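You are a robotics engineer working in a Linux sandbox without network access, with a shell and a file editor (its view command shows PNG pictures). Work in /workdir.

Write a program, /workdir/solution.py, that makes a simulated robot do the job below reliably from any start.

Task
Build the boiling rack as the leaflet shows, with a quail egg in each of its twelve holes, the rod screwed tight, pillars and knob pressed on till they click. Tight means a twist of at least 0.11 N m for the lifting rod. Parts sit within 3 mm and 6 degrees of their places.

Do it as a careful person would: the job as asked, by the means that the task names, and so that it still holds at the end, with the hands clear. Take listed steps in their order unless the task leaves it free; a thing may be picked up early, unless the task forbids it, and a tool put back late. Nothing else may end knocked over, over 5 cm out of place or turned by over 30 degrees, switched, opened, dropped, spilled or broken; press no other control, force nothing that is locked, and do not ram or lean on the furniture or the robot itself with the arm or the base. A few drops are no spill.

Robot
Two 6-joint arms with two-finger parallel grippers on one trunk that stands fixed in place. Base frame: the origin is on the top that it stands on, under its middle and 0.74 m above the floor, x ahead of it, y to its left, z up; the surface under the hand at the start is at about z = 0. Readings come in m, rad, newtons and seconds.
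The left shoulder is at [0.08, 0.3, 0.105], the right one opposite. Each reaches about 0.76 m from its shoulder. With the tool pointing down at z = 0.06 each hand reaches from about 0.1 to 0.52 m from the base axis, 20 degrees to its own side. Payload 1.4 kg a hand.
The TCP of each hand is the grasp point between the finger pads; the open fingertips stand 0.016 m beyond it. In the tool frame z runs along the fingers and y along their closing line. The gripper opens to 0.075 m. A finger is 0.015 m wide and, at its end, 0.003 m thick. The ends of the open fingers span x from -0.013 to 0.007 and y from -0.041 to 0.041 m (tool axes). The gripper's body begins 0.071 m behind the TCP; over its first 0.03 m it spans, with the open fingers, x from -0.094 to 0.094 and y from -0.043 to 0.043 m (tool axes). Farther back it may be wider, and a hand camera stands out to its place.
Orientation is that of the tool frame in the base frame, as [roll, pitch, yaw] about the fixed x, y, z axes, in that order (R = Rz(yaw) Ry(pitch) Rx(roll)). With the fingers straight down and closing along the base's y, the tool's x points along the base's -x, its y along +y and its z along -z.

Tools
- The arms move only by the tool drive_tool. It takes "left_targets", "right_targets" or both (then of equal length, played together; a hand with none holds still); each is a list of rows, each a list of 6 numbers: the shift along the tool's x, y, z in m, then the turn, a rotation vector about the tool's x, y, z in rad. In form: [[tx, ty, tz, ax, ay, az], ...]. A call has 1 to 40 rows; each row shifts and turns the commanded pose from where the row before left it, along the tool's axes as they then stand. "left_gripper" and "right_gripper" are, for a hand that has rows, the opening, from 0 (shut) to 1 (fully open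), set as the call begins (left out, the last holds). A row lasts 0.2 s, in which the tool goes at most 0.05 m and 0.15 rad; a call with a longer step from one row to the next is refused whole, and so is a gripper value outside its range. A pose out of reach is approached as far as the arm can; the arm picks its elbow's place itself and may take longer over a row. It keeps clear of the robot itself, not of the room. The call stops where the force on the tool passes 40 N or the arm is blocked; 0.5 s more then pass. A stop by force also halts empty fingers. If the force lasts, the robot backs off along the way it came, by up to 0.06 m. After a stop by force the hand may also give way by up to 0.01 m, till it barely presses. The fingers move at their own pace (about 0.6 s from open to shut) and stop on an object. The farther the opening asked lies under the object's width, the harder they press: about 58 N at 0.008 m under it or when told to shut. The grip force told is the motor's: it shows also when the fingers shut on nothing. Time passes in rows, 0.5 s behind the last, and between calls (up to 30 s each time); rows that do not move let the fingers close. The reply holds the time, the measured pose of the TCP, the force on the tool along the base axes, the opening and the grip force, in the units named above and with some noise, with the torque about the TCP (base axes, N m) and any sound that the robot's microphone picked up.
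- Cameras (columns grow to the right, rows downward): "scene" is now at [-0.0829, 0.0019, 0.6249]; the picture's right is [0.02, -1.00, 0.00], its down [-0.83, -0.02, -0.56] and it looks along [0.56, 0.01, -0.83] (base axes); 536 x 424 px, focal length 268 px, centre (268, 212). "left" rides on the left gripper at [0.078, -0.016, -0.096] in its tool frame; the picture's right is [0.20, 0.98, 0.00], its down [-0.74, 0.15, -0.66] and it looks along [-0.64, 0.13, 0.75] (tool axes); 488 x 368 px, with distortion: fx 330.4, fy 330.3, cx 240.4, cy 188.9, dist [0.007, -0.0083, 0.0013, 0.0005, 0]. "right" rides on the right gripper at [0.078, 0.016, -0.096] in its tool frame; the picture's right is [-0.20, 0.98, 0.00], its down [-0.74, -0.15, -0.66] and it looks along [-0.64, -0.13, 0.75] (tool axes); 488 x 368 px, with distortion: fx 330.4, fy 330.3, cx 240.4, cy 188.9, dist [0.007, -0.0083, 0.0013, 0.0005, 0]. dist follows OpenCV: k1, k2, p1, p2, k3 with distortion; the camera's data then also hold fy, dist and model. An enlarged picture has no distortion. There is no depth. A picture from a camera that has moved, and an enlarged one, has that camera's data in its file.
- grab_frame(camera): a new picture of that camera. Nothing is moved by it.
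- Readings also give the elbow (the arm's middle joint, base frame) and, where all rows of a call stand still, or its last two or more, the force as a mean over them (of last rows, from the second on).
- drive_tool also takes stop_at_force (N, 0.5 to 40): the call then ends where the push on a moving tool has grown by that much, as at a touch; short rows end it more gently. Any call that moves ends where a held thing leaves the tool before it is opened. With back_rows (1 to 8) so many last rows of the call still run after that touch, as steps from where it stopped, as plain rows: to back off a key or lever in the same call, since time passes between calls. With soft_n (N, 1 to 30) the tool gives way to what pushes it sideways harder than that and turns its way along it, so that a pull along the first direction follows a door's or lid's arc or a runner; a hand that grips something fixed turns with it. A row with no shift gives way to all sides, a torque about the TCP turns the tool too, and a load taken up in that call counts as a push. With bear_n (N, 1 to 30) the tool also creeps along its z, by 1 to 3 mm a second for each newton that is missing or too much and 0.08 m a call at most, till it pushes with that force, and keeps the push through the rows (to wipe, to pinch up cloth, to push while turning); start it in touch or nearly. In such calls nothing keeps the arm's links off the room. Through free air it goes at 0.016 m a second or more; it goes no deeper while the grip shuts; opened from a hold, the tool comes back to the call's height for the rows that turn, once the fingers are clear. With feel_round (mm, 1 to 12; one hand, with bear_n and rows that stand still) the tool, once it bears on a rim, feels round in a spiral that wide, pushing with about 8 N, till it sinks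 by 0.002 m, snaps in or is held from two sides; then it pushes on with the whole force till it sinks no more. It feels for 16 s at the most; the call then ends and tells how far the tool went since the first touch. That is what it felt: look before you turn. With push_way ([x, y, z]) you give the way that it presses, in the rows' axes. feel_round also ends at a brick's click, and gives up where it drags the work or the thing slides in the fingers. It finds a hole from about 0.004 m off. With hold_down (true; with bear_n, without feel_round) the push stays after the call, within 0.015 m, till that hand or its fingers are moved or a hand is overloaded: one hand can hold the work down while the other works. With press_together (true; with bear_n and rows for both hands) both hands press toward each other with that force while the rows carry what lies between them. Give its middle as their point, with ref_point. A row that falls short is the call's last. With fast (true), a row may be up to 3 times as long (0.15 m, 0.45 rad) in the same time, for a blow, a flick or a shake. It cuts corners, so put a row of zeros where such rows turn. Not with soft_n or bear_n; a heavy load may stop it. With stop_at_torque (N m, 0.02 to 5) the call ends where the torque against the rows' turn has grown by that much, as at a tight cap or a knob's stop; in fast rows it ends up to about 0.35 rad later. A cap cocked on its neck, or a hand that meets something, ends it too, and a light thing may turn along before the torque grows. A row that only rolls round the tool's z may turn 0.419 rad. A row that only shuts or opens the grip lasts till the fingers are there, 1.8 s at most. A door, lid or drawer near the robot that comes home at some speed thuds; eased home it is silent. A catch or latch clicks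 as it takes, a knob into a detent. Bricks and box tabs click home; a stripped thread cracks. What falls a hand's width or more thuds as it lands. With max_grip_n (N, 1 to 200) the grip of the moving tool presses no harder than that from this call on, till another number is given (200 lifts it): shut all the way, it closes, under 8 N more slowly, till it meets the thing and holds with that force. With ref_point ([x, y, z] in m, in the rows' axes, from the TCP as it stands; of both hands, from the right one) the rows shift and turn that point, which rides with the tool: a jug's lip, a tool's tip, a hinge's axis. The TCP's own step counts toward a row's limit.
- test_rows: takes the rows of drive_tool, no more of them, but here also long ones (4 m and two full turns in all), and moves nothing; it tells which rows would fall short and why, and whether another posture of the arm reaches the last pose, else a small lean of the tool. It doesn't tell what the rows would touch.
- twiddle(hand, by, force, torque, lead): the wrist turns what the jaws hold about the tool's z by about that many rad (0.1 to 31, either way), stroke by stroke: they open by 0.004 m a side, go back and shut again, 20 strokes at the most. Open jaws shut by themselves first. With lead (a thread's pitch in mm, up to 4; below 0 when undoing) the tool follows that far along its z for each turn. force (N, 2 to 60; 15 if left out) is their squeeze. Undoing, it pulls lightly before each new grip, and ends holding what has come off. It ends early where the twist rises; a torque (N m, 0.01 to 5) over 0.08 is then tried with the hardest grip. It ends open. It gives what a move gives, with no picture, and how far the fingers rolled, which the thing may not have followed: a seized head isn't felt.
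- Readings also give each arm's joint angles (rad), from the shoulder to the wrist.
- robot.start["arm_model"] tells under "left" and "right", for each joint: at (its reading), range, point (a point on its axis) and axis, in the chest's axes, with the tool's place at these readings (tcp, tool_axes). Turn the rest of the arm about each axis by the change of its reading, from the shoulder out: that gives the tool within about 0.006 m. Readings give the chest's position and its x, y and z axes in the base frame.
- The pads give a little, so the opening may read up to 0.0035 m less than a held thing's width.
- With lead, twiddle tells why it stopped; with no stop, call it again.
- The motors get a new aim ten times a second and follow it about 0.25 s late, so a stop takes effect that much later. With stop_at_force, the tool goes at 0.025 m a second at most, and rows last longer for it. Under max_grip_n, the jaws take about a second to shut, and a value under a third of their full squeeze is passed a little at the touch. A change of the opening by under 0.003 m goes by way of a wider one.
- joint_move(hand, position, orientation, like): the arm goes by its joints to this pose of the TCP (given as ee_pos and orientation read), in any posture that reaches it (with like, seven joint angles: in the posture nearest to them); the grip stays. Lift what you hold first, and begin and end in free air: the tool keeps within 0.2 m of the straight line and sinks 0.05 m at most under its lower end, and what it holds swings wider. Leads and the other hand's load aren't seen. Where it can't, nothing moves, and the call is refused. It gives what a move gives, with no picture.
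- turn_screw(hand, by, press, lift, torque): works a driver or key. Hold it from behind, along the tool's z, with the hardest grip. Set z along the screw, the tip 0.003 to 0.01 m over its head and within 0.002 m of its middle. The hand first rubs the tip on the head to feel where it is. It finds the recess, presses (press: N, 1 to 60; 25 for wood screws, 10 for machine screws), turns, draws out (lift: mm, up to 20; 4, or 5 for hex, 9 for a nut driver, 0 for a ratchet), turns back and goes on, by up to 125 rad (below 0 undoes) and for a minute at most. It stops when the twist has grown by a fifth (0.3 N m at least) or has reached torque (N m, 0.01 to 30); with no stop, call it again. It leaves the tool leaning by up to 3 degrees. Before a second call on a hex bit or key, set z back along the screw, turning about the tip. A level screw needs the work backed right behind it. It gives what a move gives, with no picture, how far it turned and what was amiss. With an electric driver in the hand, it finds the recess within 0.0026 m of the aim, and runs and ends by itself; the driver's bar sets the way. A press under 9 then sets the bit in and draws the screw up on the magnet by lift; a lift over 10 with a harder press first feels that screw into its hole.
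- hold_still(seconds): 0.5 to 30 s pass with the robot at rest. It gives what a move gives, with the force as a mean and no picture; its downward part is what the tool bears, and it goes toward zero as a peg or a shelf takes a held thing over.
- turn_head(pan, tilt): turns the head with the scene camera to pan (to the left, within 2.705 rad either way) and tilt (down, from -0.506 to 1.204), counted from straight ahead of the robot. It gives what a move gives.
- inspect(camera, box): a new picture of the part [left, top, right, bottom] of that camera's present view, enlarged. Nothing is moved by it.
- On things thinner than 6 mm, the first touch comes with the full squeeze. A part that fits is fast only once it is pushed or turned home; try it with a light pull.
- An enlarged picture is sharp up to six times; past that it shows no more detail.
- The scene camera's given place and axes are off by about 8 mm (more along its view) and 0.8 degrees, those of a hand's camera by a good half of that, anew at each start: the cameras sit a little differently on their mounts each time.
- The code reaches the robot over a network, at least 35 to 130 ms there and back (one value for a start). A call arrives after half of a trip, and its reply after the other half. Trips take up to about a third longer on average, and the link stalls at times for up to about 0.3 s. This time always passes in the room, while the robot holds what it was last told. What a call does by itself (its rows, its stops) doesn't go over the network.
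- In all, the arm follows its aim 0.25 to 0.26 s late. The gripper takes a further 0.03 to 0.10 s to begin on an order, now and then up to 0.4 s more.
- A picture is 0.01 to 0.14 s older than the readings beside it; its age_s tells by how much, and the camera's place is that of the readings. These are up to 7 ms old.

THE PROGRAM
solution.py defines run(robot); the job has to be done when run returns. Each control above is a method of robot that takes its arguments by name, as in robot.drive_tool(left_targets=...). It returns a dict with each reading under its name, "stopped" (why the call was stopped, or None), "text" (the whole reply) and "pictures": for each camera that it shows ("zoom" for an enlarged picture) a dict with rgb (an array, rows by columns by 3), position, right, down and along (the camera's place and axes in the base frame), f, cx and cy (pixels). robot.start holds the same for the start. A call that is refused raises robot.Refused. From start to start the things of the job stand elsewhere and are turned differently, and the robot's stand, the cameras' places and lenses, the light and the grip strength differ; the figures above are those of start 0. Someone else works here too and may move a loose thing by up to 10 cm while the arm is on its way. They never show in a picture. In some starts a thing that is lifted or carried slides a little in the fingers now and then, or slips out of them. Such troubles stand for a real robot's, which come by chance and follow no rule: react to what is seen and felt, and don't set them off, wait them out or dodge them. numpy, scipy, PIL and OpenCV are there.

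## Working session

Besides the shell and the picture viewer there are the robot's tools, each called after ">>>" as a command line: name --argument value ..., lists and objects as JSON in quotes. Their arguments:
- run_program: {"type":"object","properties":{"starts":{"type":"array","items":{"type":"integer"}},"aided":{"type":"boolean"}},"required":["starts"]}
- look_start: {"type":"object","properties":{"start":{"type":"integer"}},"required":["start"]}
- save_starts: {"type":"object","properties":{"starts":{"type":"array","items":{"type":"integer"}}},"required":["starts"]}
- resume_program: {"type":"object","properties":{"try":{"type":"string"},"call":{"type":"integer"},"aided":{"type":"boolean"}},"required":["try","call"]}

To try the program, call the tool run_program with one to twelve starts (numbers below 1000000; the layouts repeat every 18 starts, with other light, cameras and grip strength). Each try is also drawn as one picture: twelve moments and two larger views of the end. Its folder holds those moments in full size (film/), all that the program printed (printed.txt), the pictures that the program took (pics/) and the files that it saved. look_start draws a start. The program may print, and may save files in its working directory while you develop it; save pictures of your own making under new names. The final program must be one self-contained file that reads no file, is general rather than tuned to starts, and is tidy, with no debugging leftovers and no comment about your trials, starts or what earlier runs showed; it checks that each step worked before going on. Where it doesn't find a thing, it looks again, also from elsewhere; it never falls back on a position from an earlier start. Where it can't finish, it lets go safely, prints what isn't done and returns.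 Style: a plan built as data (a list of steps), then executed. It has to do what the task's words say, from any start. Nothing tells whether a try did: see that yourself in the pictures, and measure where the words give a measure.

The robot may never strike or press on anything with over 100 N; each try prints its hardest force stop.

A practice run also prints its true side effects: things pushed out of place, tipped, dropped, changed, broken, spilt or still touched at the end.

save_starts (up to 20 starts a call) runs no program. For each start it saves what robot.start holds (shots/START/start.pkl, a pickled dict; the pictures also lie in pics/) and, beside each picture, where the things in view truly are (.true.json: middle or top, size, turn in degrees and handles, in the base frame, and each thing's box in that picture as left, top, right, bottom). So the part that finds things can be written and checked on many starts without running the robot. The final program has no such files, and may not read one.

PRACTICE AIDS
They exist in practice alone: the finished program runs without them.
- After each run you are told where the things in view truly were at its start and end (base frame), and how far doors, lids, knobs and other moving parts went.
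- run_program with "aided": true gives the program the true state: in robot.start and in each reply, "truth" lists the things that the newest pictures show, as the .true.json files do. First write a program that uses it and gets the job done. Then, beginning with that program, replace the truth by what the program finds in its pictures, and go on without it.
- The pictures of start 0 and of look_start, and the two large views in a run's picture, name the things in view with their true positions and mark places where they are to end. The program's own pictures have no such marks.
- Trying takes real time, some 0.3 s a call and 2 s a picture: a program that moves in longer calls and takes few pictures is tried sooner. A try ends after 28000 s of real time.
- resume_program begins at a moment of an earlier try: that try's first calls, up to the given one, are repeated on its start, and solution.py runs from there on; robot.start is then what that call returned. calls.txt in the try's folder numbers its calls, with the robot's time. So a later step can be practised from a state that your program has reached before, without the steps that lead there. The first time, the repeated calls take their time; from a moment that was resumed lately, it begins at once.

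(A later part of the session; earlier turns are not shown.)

>>> run_program --starts '[27,28,29,30,31,32,33,34,35]' --aided true

```text
start 27: the program ran to its end; ended at 25 s after 61 calls; force stops 0; side effects: none; picture: runs/018_start27/film.png
truly, at the start (base frame, m): egg rack base middle [0.226, -0.072, 0.016], turned 150.0 degrees; upper egg tier middle [0.446, 0.139, 0.01], turned 101.0 degrees; fresh quail egg middle [0.194, 0.219, 0.023], turned 107.0 degrees; fresh quail egg middle [0.241, 0.202, 0.023], turned 119.0 degrees; fresh quail egg middle [0.177, 0.172, 0.023], turned 30.0 degrees; fresh quail egg middle [0.224, 0.155, 0.023], turned 163.0 degrees; fresh quail egg middle [0.16, 0.125, 0.023], turned -15.0 degrees; fresh quail egg middle [0.207, 0.108, 0.023], turned -166.0 degrees; fresh quail egg middle [0.25, -0.215, 0.023], turned -4.0 degrees; fresh quail egg middle [0.3, -0.215, 0.023], turned 2.0 degrees; fresh quail egg middle [0.25, -0.265, 0.023], turned 5.0 degrees; fresh quail egg middle [0.3, -0.265, 0.023], turned 111.0 degrees; fresh quail egg middle [0.25, -0.315, 0.023], turned -140.0 degrees; fresh quail egg middle [0.3, -0.315, 0.023], turned 61.0 degrees; rack pillar middle [0.508, -0.091, 0.028], turned 148.0 degrees; rack pillar middle [0.393, -0.05, 0.028], turned -41.0 degrees
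truly, at the end (base frame, m): egg rack base middle [0.226, -0.072, 0.016], turned 150.0 degrees; upper egg tier middle [0.446, 0.139, 0.01], turned 101.0 degrees; fresh quail egg middle [0.194, 0.219, 0.023], turned 107.0 degrees; fresh quail egg middle [0.241, 0.202, 0.023], turned 119.0 degrees; fresh quail egg middle [0.177, 0.172, 0.023], turned 30.0 degrees; fresh quail egg middle [0.224, 0.155, 0.023], turned 163.0 degrees; fresh quail egg middle [0.16, 0.125, 0.023], turned -15.0 degrees; fresh quail egg middle [0.207, 0.108, 0.023], turned -166.0 degrees; fresh quail egg middle [0.25, -0.215, 0.023], turned -4.0 degrees; fresh quail egg middle [0.3, -0.215, 0.023], turned 2.0 degrees; fresh quail egg middle [0.25, -0.265, 0.023], turned 5.0 degrees; fresh quail egg middle [0.3, -0.265, 0.023], turned 111.0 degrees; fresh quail egg middle [0.25, -0.315, 0.023], turned -140.0 degrees; fresh quail egg middle [0.3, -0.315, 0.023], turned 61.0 degrees; rack pillar middle [0.508, -0.091, 0.028], turned 148.0 degrees; rack pillar middle [0.295, -0.458, 0.028], turned -29.0 degrees

start 28: the program ran to its end; ended at 26 s after 61 calls; force stops 0; side effects: none; picture: runs/018_start28/film.png
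truly, at the start (base frame, m): egg rack base middle [0.253, 0.033, 0.016], turned 161.0 degrees; upper egg tier middle [0.441, 0.299, 0.01], turned -99.0 degrees; fresh quail egg middle [0.248, 0.334, 0.023], turned 114.0 degrees; fresh quail egg middle [0.297, 0.322, 0.023], turned 126.0 degrees; fresh quail egg middle [0.237, 0.285, 0.023], turned 36.0 degrees; fresh quail egg middle [0.285, 0.274, 0.023], turned 169.0 degrees; fresh quail egg middle [0.225, 0.237, 0.023], turned -8.0 degrees; fresh quail egg middle [0.274, 0.225, 0.023], turned -160.0 degrees; fresh quail egg middle [0.27, -0.149, 0.023], turned -1.0 degrees; fresh quail egg middle [0.32, -0.147, 0.023], turned 4.0 degrees; fresh quail egg middle [0.272, -0.199, 0.023], turned 8.0 degrees; fresh quail egg middle [0.322, -0.197, 0.023], turned 113.0 degrees; fresh quail egg middle [0.275, -0.249, 0.023], turned -137.0 degrees; fresh quail egg middle [0.324, -0.247, 0.023], turned 64.0 degrees; rack pillar middle [0.512, -0.227, 0.028], turned 96.0 degrees; rack pillar middle [0.483, 0.04, 0.028], turned -5.0 degrees
truly, at the end (base frame, m): egg rack base middle [0.253, 0.033, 0.016], turned 161.0 degrees; upper egg tier middle [0.441, 0.299, 0.01], turned -99.0 degrees; fresh quail egg middle [0.248, 0.334, 0.023], turned 114.0 degrees; fresh quail egg middle [0.297, 0.322, 0.023], turned 126.0 degrees; fresh quail egg middle [0.237, 0.285, 0.023], turned 36.0 degrees; fresh quail egg middle [0.285, 0.274, 0.023], turned 169.0 degrees; fresh quail egg middle [0.225, 0.237, 0.023], turned -8.0 degrees; fresh quail egg middle [0.274, 0.225, 0.023], turned -160.0 degrees; fresh quail egg middle [0.27, -0.149, 0.023], turned -1.0 degrees; fresh quail egg middle [0.32, -0.147, 0.023], turned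 4.0 degrees; fresh quail egg middle [0.272, -0.199, 0.023], turned 8.0 degrees; fresh quail egg middle [0.322, -0.197, 0.023], turned 113.0 degrees; fresh quail egg middle [0.275, -0.249, 0.023], turned -137.0 degrees; fresh quail egg middle [0.324, -0.247, 0.023], turned 64.0 degrees; rack pillar middle [0.512, -0.227, 0.028], turned 96.0 degrees; rack pillar middle [0.483, 0.04, 0.028], turned -5.0 degrees

start 29: the program ran to its end; ended at 26 s after 61 calls; force stops 0; side effects: none; picture: runs/018_start29/film.png
truly, at the start (base frame, m): egg rack base middle [0.384, -0.046, 0.016], turned -153.0 degrees; upper egg tier middle [0.452, 0.178, 0.01], turned -86.0 degrees; fresh quail egg middle [0.15, 0.157, 0.023], turned 105.0 degrees; fresh quail egg middle [0.197, 0.138, 0.023], turned 117.0 degrees; fresh quail egg middle [0.131, 0.111, 0.023], turned 27.0 degrees; fresh quail egg middle [0.178, 0.092, 0.023], turned 161.0 degrees; fresh quail egg middle [0.112, 0.064, 0.023], turned -17.0 degrees; fresh quail egg middle [0.159, 0.046, 0.023], turned -169.0 degrees; fresh quail egg middle [0.155, -0.107, 0.023], turned 11.0 degrees; fresh quail egg middle [0.203, -0.094, 0.023], turned 17.0 degrees; fresh quail egg middle [0.168, -0.155, 0.023], turned 20.0 degrees; fresh quail egg middle [0.216, -0.143, 0.023], turned 125.0 degrees; fresh quail egg middle [0.181, -0.204, 0.023], turned -125.0 degrees; fresh quail egg middle [0.229, -0.191, 0.023], turned 76.0 degrees; rack pillar middle [0.491, -0.219, 0.028], turned -40.0 degrees; rack pillar middle [0.522, -0.004, 0.028], turned -146.0 degrees
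truly, at the end (base frame, m): egg rack base middle [0.384, -0.046, 0.016], turned -153.0 degrees; upper egg tier middle [0.452, 0.178, 0.01], turned -86.0 degrees; fresh quail egg middle [0.15, 0.157, 0.023], turned 105.0 degrees; fresh quail egg middle [0.197, 0.138, 0.023], turned 117.0 degrees; fresh quail egg middle [0.131, 0.111, 0.023], turned 27.0 degrees; fresh quail egg middle [0.178, 0.092, 0.023], turned 161.0 degrees; fresh quail egg middle [0.112, 0.064, 0.023], turned -17.0 degrees; fresh quail egg middle [0.159, 0.046, 0.023], turned -169.0 degrees; fresh quail egg middle [0.155, -0.107, 0.023], turned 11.0 degrees; fresh quail egg middle [0.203, -0.094, 0.023], turned 17.0 degrees; fresh quail egg middle [0.168, -0.155, 0.023], turned 20.0 degrees; fresh quail egg middle [0.216, -0.143, 0.023], turned 125.0 degrees; fresh quail egg middle [0.181, -0.204, 0.023], turned -125.0 degrees; fresh quail egg middle [0.229, -0.191, 0.023], turned 76.0 degrees; rack pillar middle [0.491, -0.219, 0.028], turned -40.0 degrees; rack pillar middle [0.522, -0.004, 0.028], turned -146.0 degrees

start 30: the program ran to its end; ended at 25 s after 61 calls; force stops 0; side effects: none; picture: runs/018_start30/film.png
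truly, at the start (base frame, m): egg rack base middle [0.376, 0.047, 0.016], turned -93.0 degrees; upper egg tier middle [0.443, 0.297, 0.01], turned -96.0 degrees; fresh quail egg middle [0.135, 0.161, 0.023], turned 163.0 degrees; fresh quail egg middle [0.175, 0.191, 0.023], turned 175.0 degrees; fresh quail egg middle [0.165, 0.121, 0.023], turned 86.0 degrees; fresh quail egg middle [0.205, 0.151, 0.023], turned -141.0 degrees; fresh quail egg middle [0.194, 0.081, 0.023], turned 42.0 degrees; fresh quail egg middle [0.235, 0.111, 0.023], turned -110.0 degrees; fresh quail egg middle [0.142, -0.107, 0.023], turned 13.0 degrees; fresh quail egg middle [0.19, -0.092, 0.023], turned 19.0 degrees; fresh quail egg middle [0.157, -0.155, 0.023], turned 22.0 degrees; fresh quail egg middle [0.205, -0.14, 0.023], turned 128.0 degrees; fresh quail egg middle [0.172, -0.203, 0.023], turned -123.0 degrees; fresh quail egg middle [0.219, -0.188, 0.023], turned 78.0 degrees; rack pillar middle [0.28, -0.109, 0.028], turned -89.0 degrees; rack pillar middle [0.237, -0.03, 0.028], turned 104.0 degrees
truly, at the end (base frame, m): egg rack base middle [0.376, 0.047, 0.016], turned -93.0 degrees; upper egg tier middle [0.443, 0.297, 0.01], turned -96.0 degrees; fresh quail egg middle [0.135, 0.161, 0.023], turned 163.0 degrees; fresh quail egg middle [0.175, 0.191, 0.023], turned 175.0 degrees; fresh quail egg middle [0.165, 0.121, 0.023], turned 86.0 degrees; fresh quail egg middle [0.205, 0.151, 0.023], turned -141.0 degrees; fresh quail egg middle [0.194, 0.081, 0.023], turned 42.0 degrees; fresh quail egg middle [0.235, 0.111, 0.023], turned -110.0 degrees; fresh quail egg middle [0.142, -0.107, 0.023], turned 13.0 degrees; fresh quail egg middle [0.19, -0.092, 0.023],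 turned 19.0 degrees; fresh quail egg middle [0.157, -0.155, 0.023], turned 22.0 degrees; fresh quail egg middle [0.205, -0.14, 0.023], turned 128.0 degrees; fresh quail egg middle [0.172, -0.203, 0.023], turned -123.0 degrees; fresh quail egg middle [0.219, -0.188, 0.023], turned 78.0 degrees; rack pillar middle [0.28, -0.109, 0.028], turned -89.0 degrees; rack pillar middle [0.237, -0.03, 0.028], turned 104.0 degrees

start 31: the program ran to its end; ended at 30 s after 61 calls; force stops 0; side effects: none; picture: runs/018_start31/film.png
truly, at the start (base frame, m): egg rack base middle [0.353, -0.061, 0.016], turned -91.0 degrees; upper egg tier middle [0.445, 0.189, 0.01], turned -79.0 degrees; fresh quail egg middle [0.129, 0.153, 0.023], turned 131.0 degrees; fresh quail egg middle [0.179, 0.157, 0.023], turned 143.0 degrees; fresh quail egg middle [0.133, 0.103, 0.023], turned 54.0 degrees; fresh quail egg middle [0.183, 0.107, 0.023], turned -173.0 degrees; fresh quail egg middle [0.137, 0.053, 0.023], turned 9.0 degrees; fresh quail egg middle [0.187, 0.057, 0.023], turned -142.0 degrees; fresh quail egg middle [0.252, -0.201, 0.023], turned -8.0 degrees; fresh quail egg middle [0.302, -0.204, 0.023], turned -2.0 degrees; fresh quail egg middle [0.249, -0.251, 0.023], turned 2.0 degrees; fresh quail egg middle [0.299, -0.254, 0.023], turned 107.0 degrees; fresh quail egg middle [0.246, -0.301, 0.023], turned -143.0 degrees; fresh quail egg middle [0.296, -0.304, 0.023], turned 58.0 degrees; rack pillar middle [0.325, 0.077, 0.028], turned 54.0 degrees; rack pillar middle [0.227, -0.003, 0.028], turned 67.0 degrees
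truly, at the end (base frame, m): egg rack base middle [0.353, -0.061, 0.016], turned -91.0 degrees; upper egg tier middle [0.445, 0.189, 0.01], turned -79.0 degrees; fresh quail egg middle [0.129, 0.153, 0.023], turned 131.0 degrees; fresh quail egg middle [0.179, 0.157, 0.023], turned 143.0 degrees; fresh quail egg middle [0.133, 0.103, 0.023], turned 54.0 degrees; fresh quail egg middle [0.183, 0.107, 0.023], turned -173.0 degrees; fresh quail egg middle [0.137, 0.053, 0.023], turned 9.0 degrees; fresh quail egg middle [0.187, 0.057, 0.023], turned -142.0 degrees; fresh quail egg middle [0.252, -0.201, 0.023], turned -8.0 degrees; fresh quail egg middle [0.302, -0.204, 0.023], turned -2.0 degrees; fresh quail egg middle [0.249, -0.251, 0.023], turned 2.0 degrees; fresh quail egg middle [0.299, -0.254, 0.023], turned 107.0 degrees; fresh quail egg middle [0.246, -0.301, 0.023], turned -143.0 degrees; fresh quail egg middle [0.296, -0.304, 0.023], turned 58.0 degrees; rack pillar middle [0.325, 0.077, 0.028], turned 54.0 degrees; rack pillar middle [0.227, -0.003, 0.028], turned 67.0 degrees

start 32: the program ran to its end; ended at 25 s after 61 calls; force stops 0; side effects: none; picture: runs/018_start32/film.png
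truly, at the start (base frame, m): egg rack base middle [0.421, 0.041, 0.016], turned -92.0 degrees; upper egg tier middle [0.444, 0.223, 0.01], turned -94.0 degrees; fresh quail egg middle [0.173, 0.215, 0.023], turned 106.0 degrees; fresh quail egg middle [0.22, 0.197, 0.023], turned 118.0 degrees; fresh quail egg middle [0.155, 0.168, 0.023], turned 29.0 degrees; fresh quail egg middle [0.202, 0.15, 0.023], turned 162.0 degrees; fresh quail egg middle [0.138, 0.121, 0.023], turned -15.0 degrees; fresh quail egg middle [0.184, 0.103, 0.023], turned -167.0 degrees; fresh quail egg middle [0.242, -0.111, 0.023], turned -1.0 degrees; fresh quail egg middle [0.292, -0.108, 0.023], turned 5.0 degrees; fresh quail egg middle [0.245, -0.161, 0.023], turned 9.0 degrees; fresh quail egg middle [0.296, -0.158, 0.023], turned 114.0 degrees; fresh quail egg middle [0.249, -0.211, 0.023], turned -136.0 degrees; fresh quail egg middle [0.298, -0.208, 0.023], turned 65.0 degrees; rack pillar middle [0.237, -0.053, 0.028], turned -25.0 degrees; rack pillar middle [0.154, -0.1, 0.028], turned 125.0 degrees
truly, at the end (base frame, m): egg rack base middle [0.421, 0.041, 0.016], turned -92.0 degrees; upper egg tier middle [0.444, 0.223, 0.01], turned -94.0 degrees; fresh quail egg middle [0.173, 0.215, 0.023], turned 106.0 degrees; fresh quail egg middle [0.22, 0.197, 0.023], turned 118.0 degrees; fresh quail egg middle [0.155, 0.168, 0.023], turned 29.0 degrees; fresh quail egg middle [0.202, 0.15, 0.023], turned 162.0 degrees; fresh quail egg middle [0.138, 0.121, 0.023], turned -15.0 degrees; fresh quail egg middle [0.184, 0.103, 0.023], turned -167.0 degrees; fresh quail egg middle [0.242, -0.111, 0.023], turned -1.0 degrees; fresh quail egg middle [0.292, -0.108, 0.023], turned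 5.0 degrees; fresh quail egg middle [0.245, -0.161, 0.023], turned 9.0 degrees; fresh quail egg middle [0.296, -0.158, 0.023], turned 114.0 degrees; fresh quail egg middle [0.249, -0.211, 0.023], turned -136.0 degrees; fresh quail egg middle [0.298, -0.208, 0.023], turned 65.0 degrees; rack pillar middle [0.237, -0.053, 0.028], turned -25.0 degrees; rack pillar middle [0.154, -0.1, 0.028], turned 125.0 degrees

start 33: the program ran to its end; ended at 29 s after 61 calls; force stops 0; side effects: none; picture: runs/018_start33/film.png
truly, at the start (base frame, m): egg rack base middle [0.302, 0.068, 0.016], turned 94.0 degrees; upper egg tier middle [0.431, 0.295, 0.01], turned -98.0 degrees; fresh quail egg middle [0.25, 0.315, 0.023], turned 119.0 degrees; fresh quail egg middle [0.299, 0.308, 0.023], turned 131.0 degrees; fresh quail egg middle [0.243, 0.265, 0.023], turned 42.0 degrees; fresh quail egg middle [0.292, 0.258, 0.023], turned 175.0 degrees; fresh quail egg middle [0.236, 0.216, 0.023], turned -3.0 degrees; fresh quail egg middle [0.286, 0.209, 0.023], turned -154.0 degrees; fresh quail egg middle [0.224, -0.102, 0.023], turned -23.0 degrees; fresh quail egg middle [0.272, -0.118, 0.023], turned -17.0 degrees; fresh quail egg middle [0.208, -0.149, 0.023], turned -13.0 degrees; fresh quail egg middle [0.256, -0.165, 0.023], turned 92.0 degrees; fresh quail egg middle [0.193, -0.197, 0.023], turned -159.0 degrees; fresh quail egg middle [0.24, -0.213, 0.023], turned 42.0 degrees; rack pillar middle [0.461, -0.063, 0.028], turned 145.0 degrees; rack pillar middle [0.517, -0.211, 0.028], turned -122.0 degrees
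truly, at the end (base frame, m): egg rack base middle [0.302, 0.068, 0.016], turned 94.0 degrees; upper egg tier middle [0.431, 0.295, 0.01], turned -98.0 degrees; fresh quail egg middle [0.25, 0.315, 0.023], turned 119.0 degrees; fresh quail egg middle [0.299, 0.308, 0.023], turned 131.0 degrees; fresh quail egg middle [0.243, 0.265, 0.023], turned 42.0 degrees; fresh quail egg middle [0.292, 0.258, 0.023], turned 175.0 degrees; fresh quail egg middle [0.236, 0.216, 0.023], turned -3.0 degrees; fresh quail egg middle [0.286, 0.209, 0.023], turned -154.0 degrees; fresh quail egg middle [0.224, -0.102, 0.023], turned -23.0 degrees; fresh quail egg middle [0.272, -0.118, 0.023], turned -17.0 degrees; fresh quail egg middle [0.208, -0.149, 0.023], turned -13.0 degrees; fresh quail egg middle [0.256, -0.165, 0.023], turned 92.0 degrees; fresh quail egg middle [0.193, -0.197, 0.023], turned -159.0 degrees; fresh quail egg middle [0.24, -0.213, 0.023], turned 42.0 degrees; rack pillar middle [0.461, -0.063, 0.028], turned 145.0 degrees; rack pillar middle [0.517, -0.211, 0.028], turned -122.0 degrees

start 34: the program ran to its end; ended at 29 s after 61 calls; force stops 0; side effects: none; picture: runs/018_start34/film.png
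truly, at the start (base frame, m): egg rack base middle [0.17, 0.012, 0.016], turned -90.0 degrees; upper egg tier middle [0.434, 0.306, 0.01], turned -96.0 degrees; fresh quail egg middle [0.248, 0.265, 0.023], turned 113.0 degrees; fresh quail egg middle [0.296, 0.253, 0.023], turned 125.0 degrees; fresh quail egg middle [0.236, 0.216, 0.023], turned 35.0 degrees; fresh quail egg middle [0.284, 0.204, 0.023], turned 169.0 degrees; fresh quail egg middle [0.224, 0.168, 0.023], turned -9.0 degrees; fresh quail egg middle [0.272, 0.156, 0.023], turned -160.0 degrees; fresh quail egg middle [0.303, -0.163, 0.023], turned -2.0 degrees; fresh quail egg middle [0.353, -0.161, 0.023], turned 4.0 degrees; fresh quail egg middle [0.304, -0.213, 0.023], turned 7.0 degrees; fresh quail egg middle [0.355, -0.211, 0.023], turned 112.0 degrees; fresh quail egg middle [0.306, -0.263, 0.023], turned -138.0 degrees; fresh quail egg middle [0.356, -0.261, 0.023], turned 63.0 degrees; rack pillar middle [0.191, -0.107, 0.028], turned 55.0 degrees; rack pillar middle [0.373, -0.017, 0.028], turned 24.0 degrees
truly, at the end (base frame, m): egg rack base middle [0.17, 0.012, 0.016], turned -90.0 degrees; upper egg tier middle [0.434, 0.306, 0.01], turned -96.0 degrees; fresh quail egg middle [0.248, 0.265, 0.023], turned 113.0 degrees; fresh quail egg middle [0.296, 0.253, 0.023], turned 125.0 degrees; fresh quail egg middle [0.236, 0.216, 0.023], turned 35.0 degrees; fresh quail egg middle [0.284, 0.204, 0.023], turned 169.0 degrees; fresh quail egg middle [0.224, 0.168, 0.023], turned -9.0 degrees; fresh quail egg middle [0.272, 0.156, 0.023], turned -160.0 degrees; fresh quail egg middle [0.303, -0.163, 0.023], turned -2.0 degrees; fresh quail egg middle [0.353, -0.161, 0.023], turned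 4.0 degrees; fresh quail egg middle [0.304, -0.213, 0.023], turned 7.0 degrees; fresh quail egg middle [0.355, -0.211, 0.023], turned 112.0 degrees; fresh quail egg middle [0.306, -0.263, 0.023], turned -138.0 degrees; fresh quail egg middle [0.356, -0.261, 0.023], turned 63.0 degrees; rack pillar middle [0.191, -0.107, 0.028], turned 55.0 degrees; rack pillar middle [0.373, -0.017, 0.028], turned 24.0 degrees

start 35: the program ran to its end; ended at 28 s after 61 calls; force stops 0; side effects: none; picture: runs/018_start35/film.png
truly, at the start (base frame, m): egg rack base middle [0.339, -0.051, 0.016], turned -157.0 degrees; upper egg tier middle [0.425, 0.152, 0.01], turned -90.0 degrees; fresh quail egg middle [0.249, 0.21, 0.023], turned 109.0 degrees; fresh quail egg middle [0.297, 0.195, 0.023], turned 121.0 degrees; fresh quail egg middle [0.234, 0.162, 0.023], turned 31.0 degrees; fresh quail egg middle [0.281, 0.147, 0.023], turned 165.0 degrees; fresh quail egg middle [0.218, 0.115, 0.023], turned -13.0 degrees; fresh quail egg middle [0.266, 0.1, 0.023], turned -164.0 degrees; fresh quail egg middle [0.255, -0.216, 0.023], turned -5.0 degrees; fresh quail egg middle [0.305, -0.217, 0.023], turned 1.0 degrees; fresh quail egg middle [0.255, -0.266, 0.023], turned 5.0 degrees; fresh quail egg middle [0.305, -0.267, 0.023], turned 110.0 degrees; fresh quail egg middle [0.255, -0.316, 0.023], turned -140.0 degrees; fresh quail egg middle [0.304, -0.317, 0.023], turned 61.0 degrees; rack pillar middle [0.359, -0.414, 0.028], turned -74.0 degrees; rack pillar middle [0.359, -0.292, 0.028], turned 63.0 degrees
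truly, at the end (base frame, m): egg rack base middle [0.339, -0.051, 0.016], turned -157.0 degrees; upper egg tier middle [0.425, 0.152, 0.01], turned -90.0 degrees; fresh quail egg middle [0.249, 0.21, 0.023], turned 109.0 degrees; fresh quail egg middle [0.297, 0.195, 0.023], turned 121.0 degrees; fresh quail egg middle [0.234, 0.162, 0.023], turned 31.0 degrees; fresh quail egg middle [0.281, 0.147, 0.023], turned 165.0 degrees; fresh quail egg middle [0.218, 0.115, 0.023], turned -13.0 degrees; fresh quail egg middle [0.266, 0.1, 0.023], turned -164.0 degrees; fresh quail egg middle [0.255, -0.216, 0.023], turned -5.0 degrees; fresh quail egg middle [0.305, -0.217, 0.023], turned 1.0 degrees; fresh quail egg middle [0.255, -0.266, 0.023], turned 5.0 degrees; fresh quail egg middle [0.305, -0.267, 0.023], turned 110.0 degrees; fresh quail egg middle [0.255, -0.316, 0.023], turned -140.0 degrees; fresh quail egg middle [0.304, -0.317, 0.023], turned 61.0 degrees; rack pillar middle [0.258, -0.444, 0.028], turned -24.0 degrees; rack pillar middle [0.359, -0.414, 0.028], turned -74.0 degrees
```

```bash
cd /workdir && ls runs | tail -18 | tr '\n' ' ' && python3 - <<'EOF'
import glob,cv2,numpy as np
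ims=[]
for s in range(18,36):
    f=sorted(glob.glob(f'/workdir/runs/01[78]_start{s}/pics/*_scene.png'))[1]
    im=cv2.imread(f)[60:330,90:490]; im=cv2.resize(im,None,fx=1.25,fy=1.25,interpolation=cv2.INTER_CUBIC); cv2.putText(im,str(s),(5,20),0,0.7,(0,255,255),2); ims.append(im)
ims+=[ims[0]*0]*2
cv2.imwrite('/tmp/m.png',np.vstack([np.hstack(ims[i:i+4]) for i in range(0,20,4)]))
EOF
```

```text
017_start18 017_start19 017_start20 017_start21 017_start22 017_start23 017_start24 017_start25 017_start26 018_start27 018_start28 018_start29 018_start30 018_start31 018_start32 018_start33 018_start34 018_start35 
```

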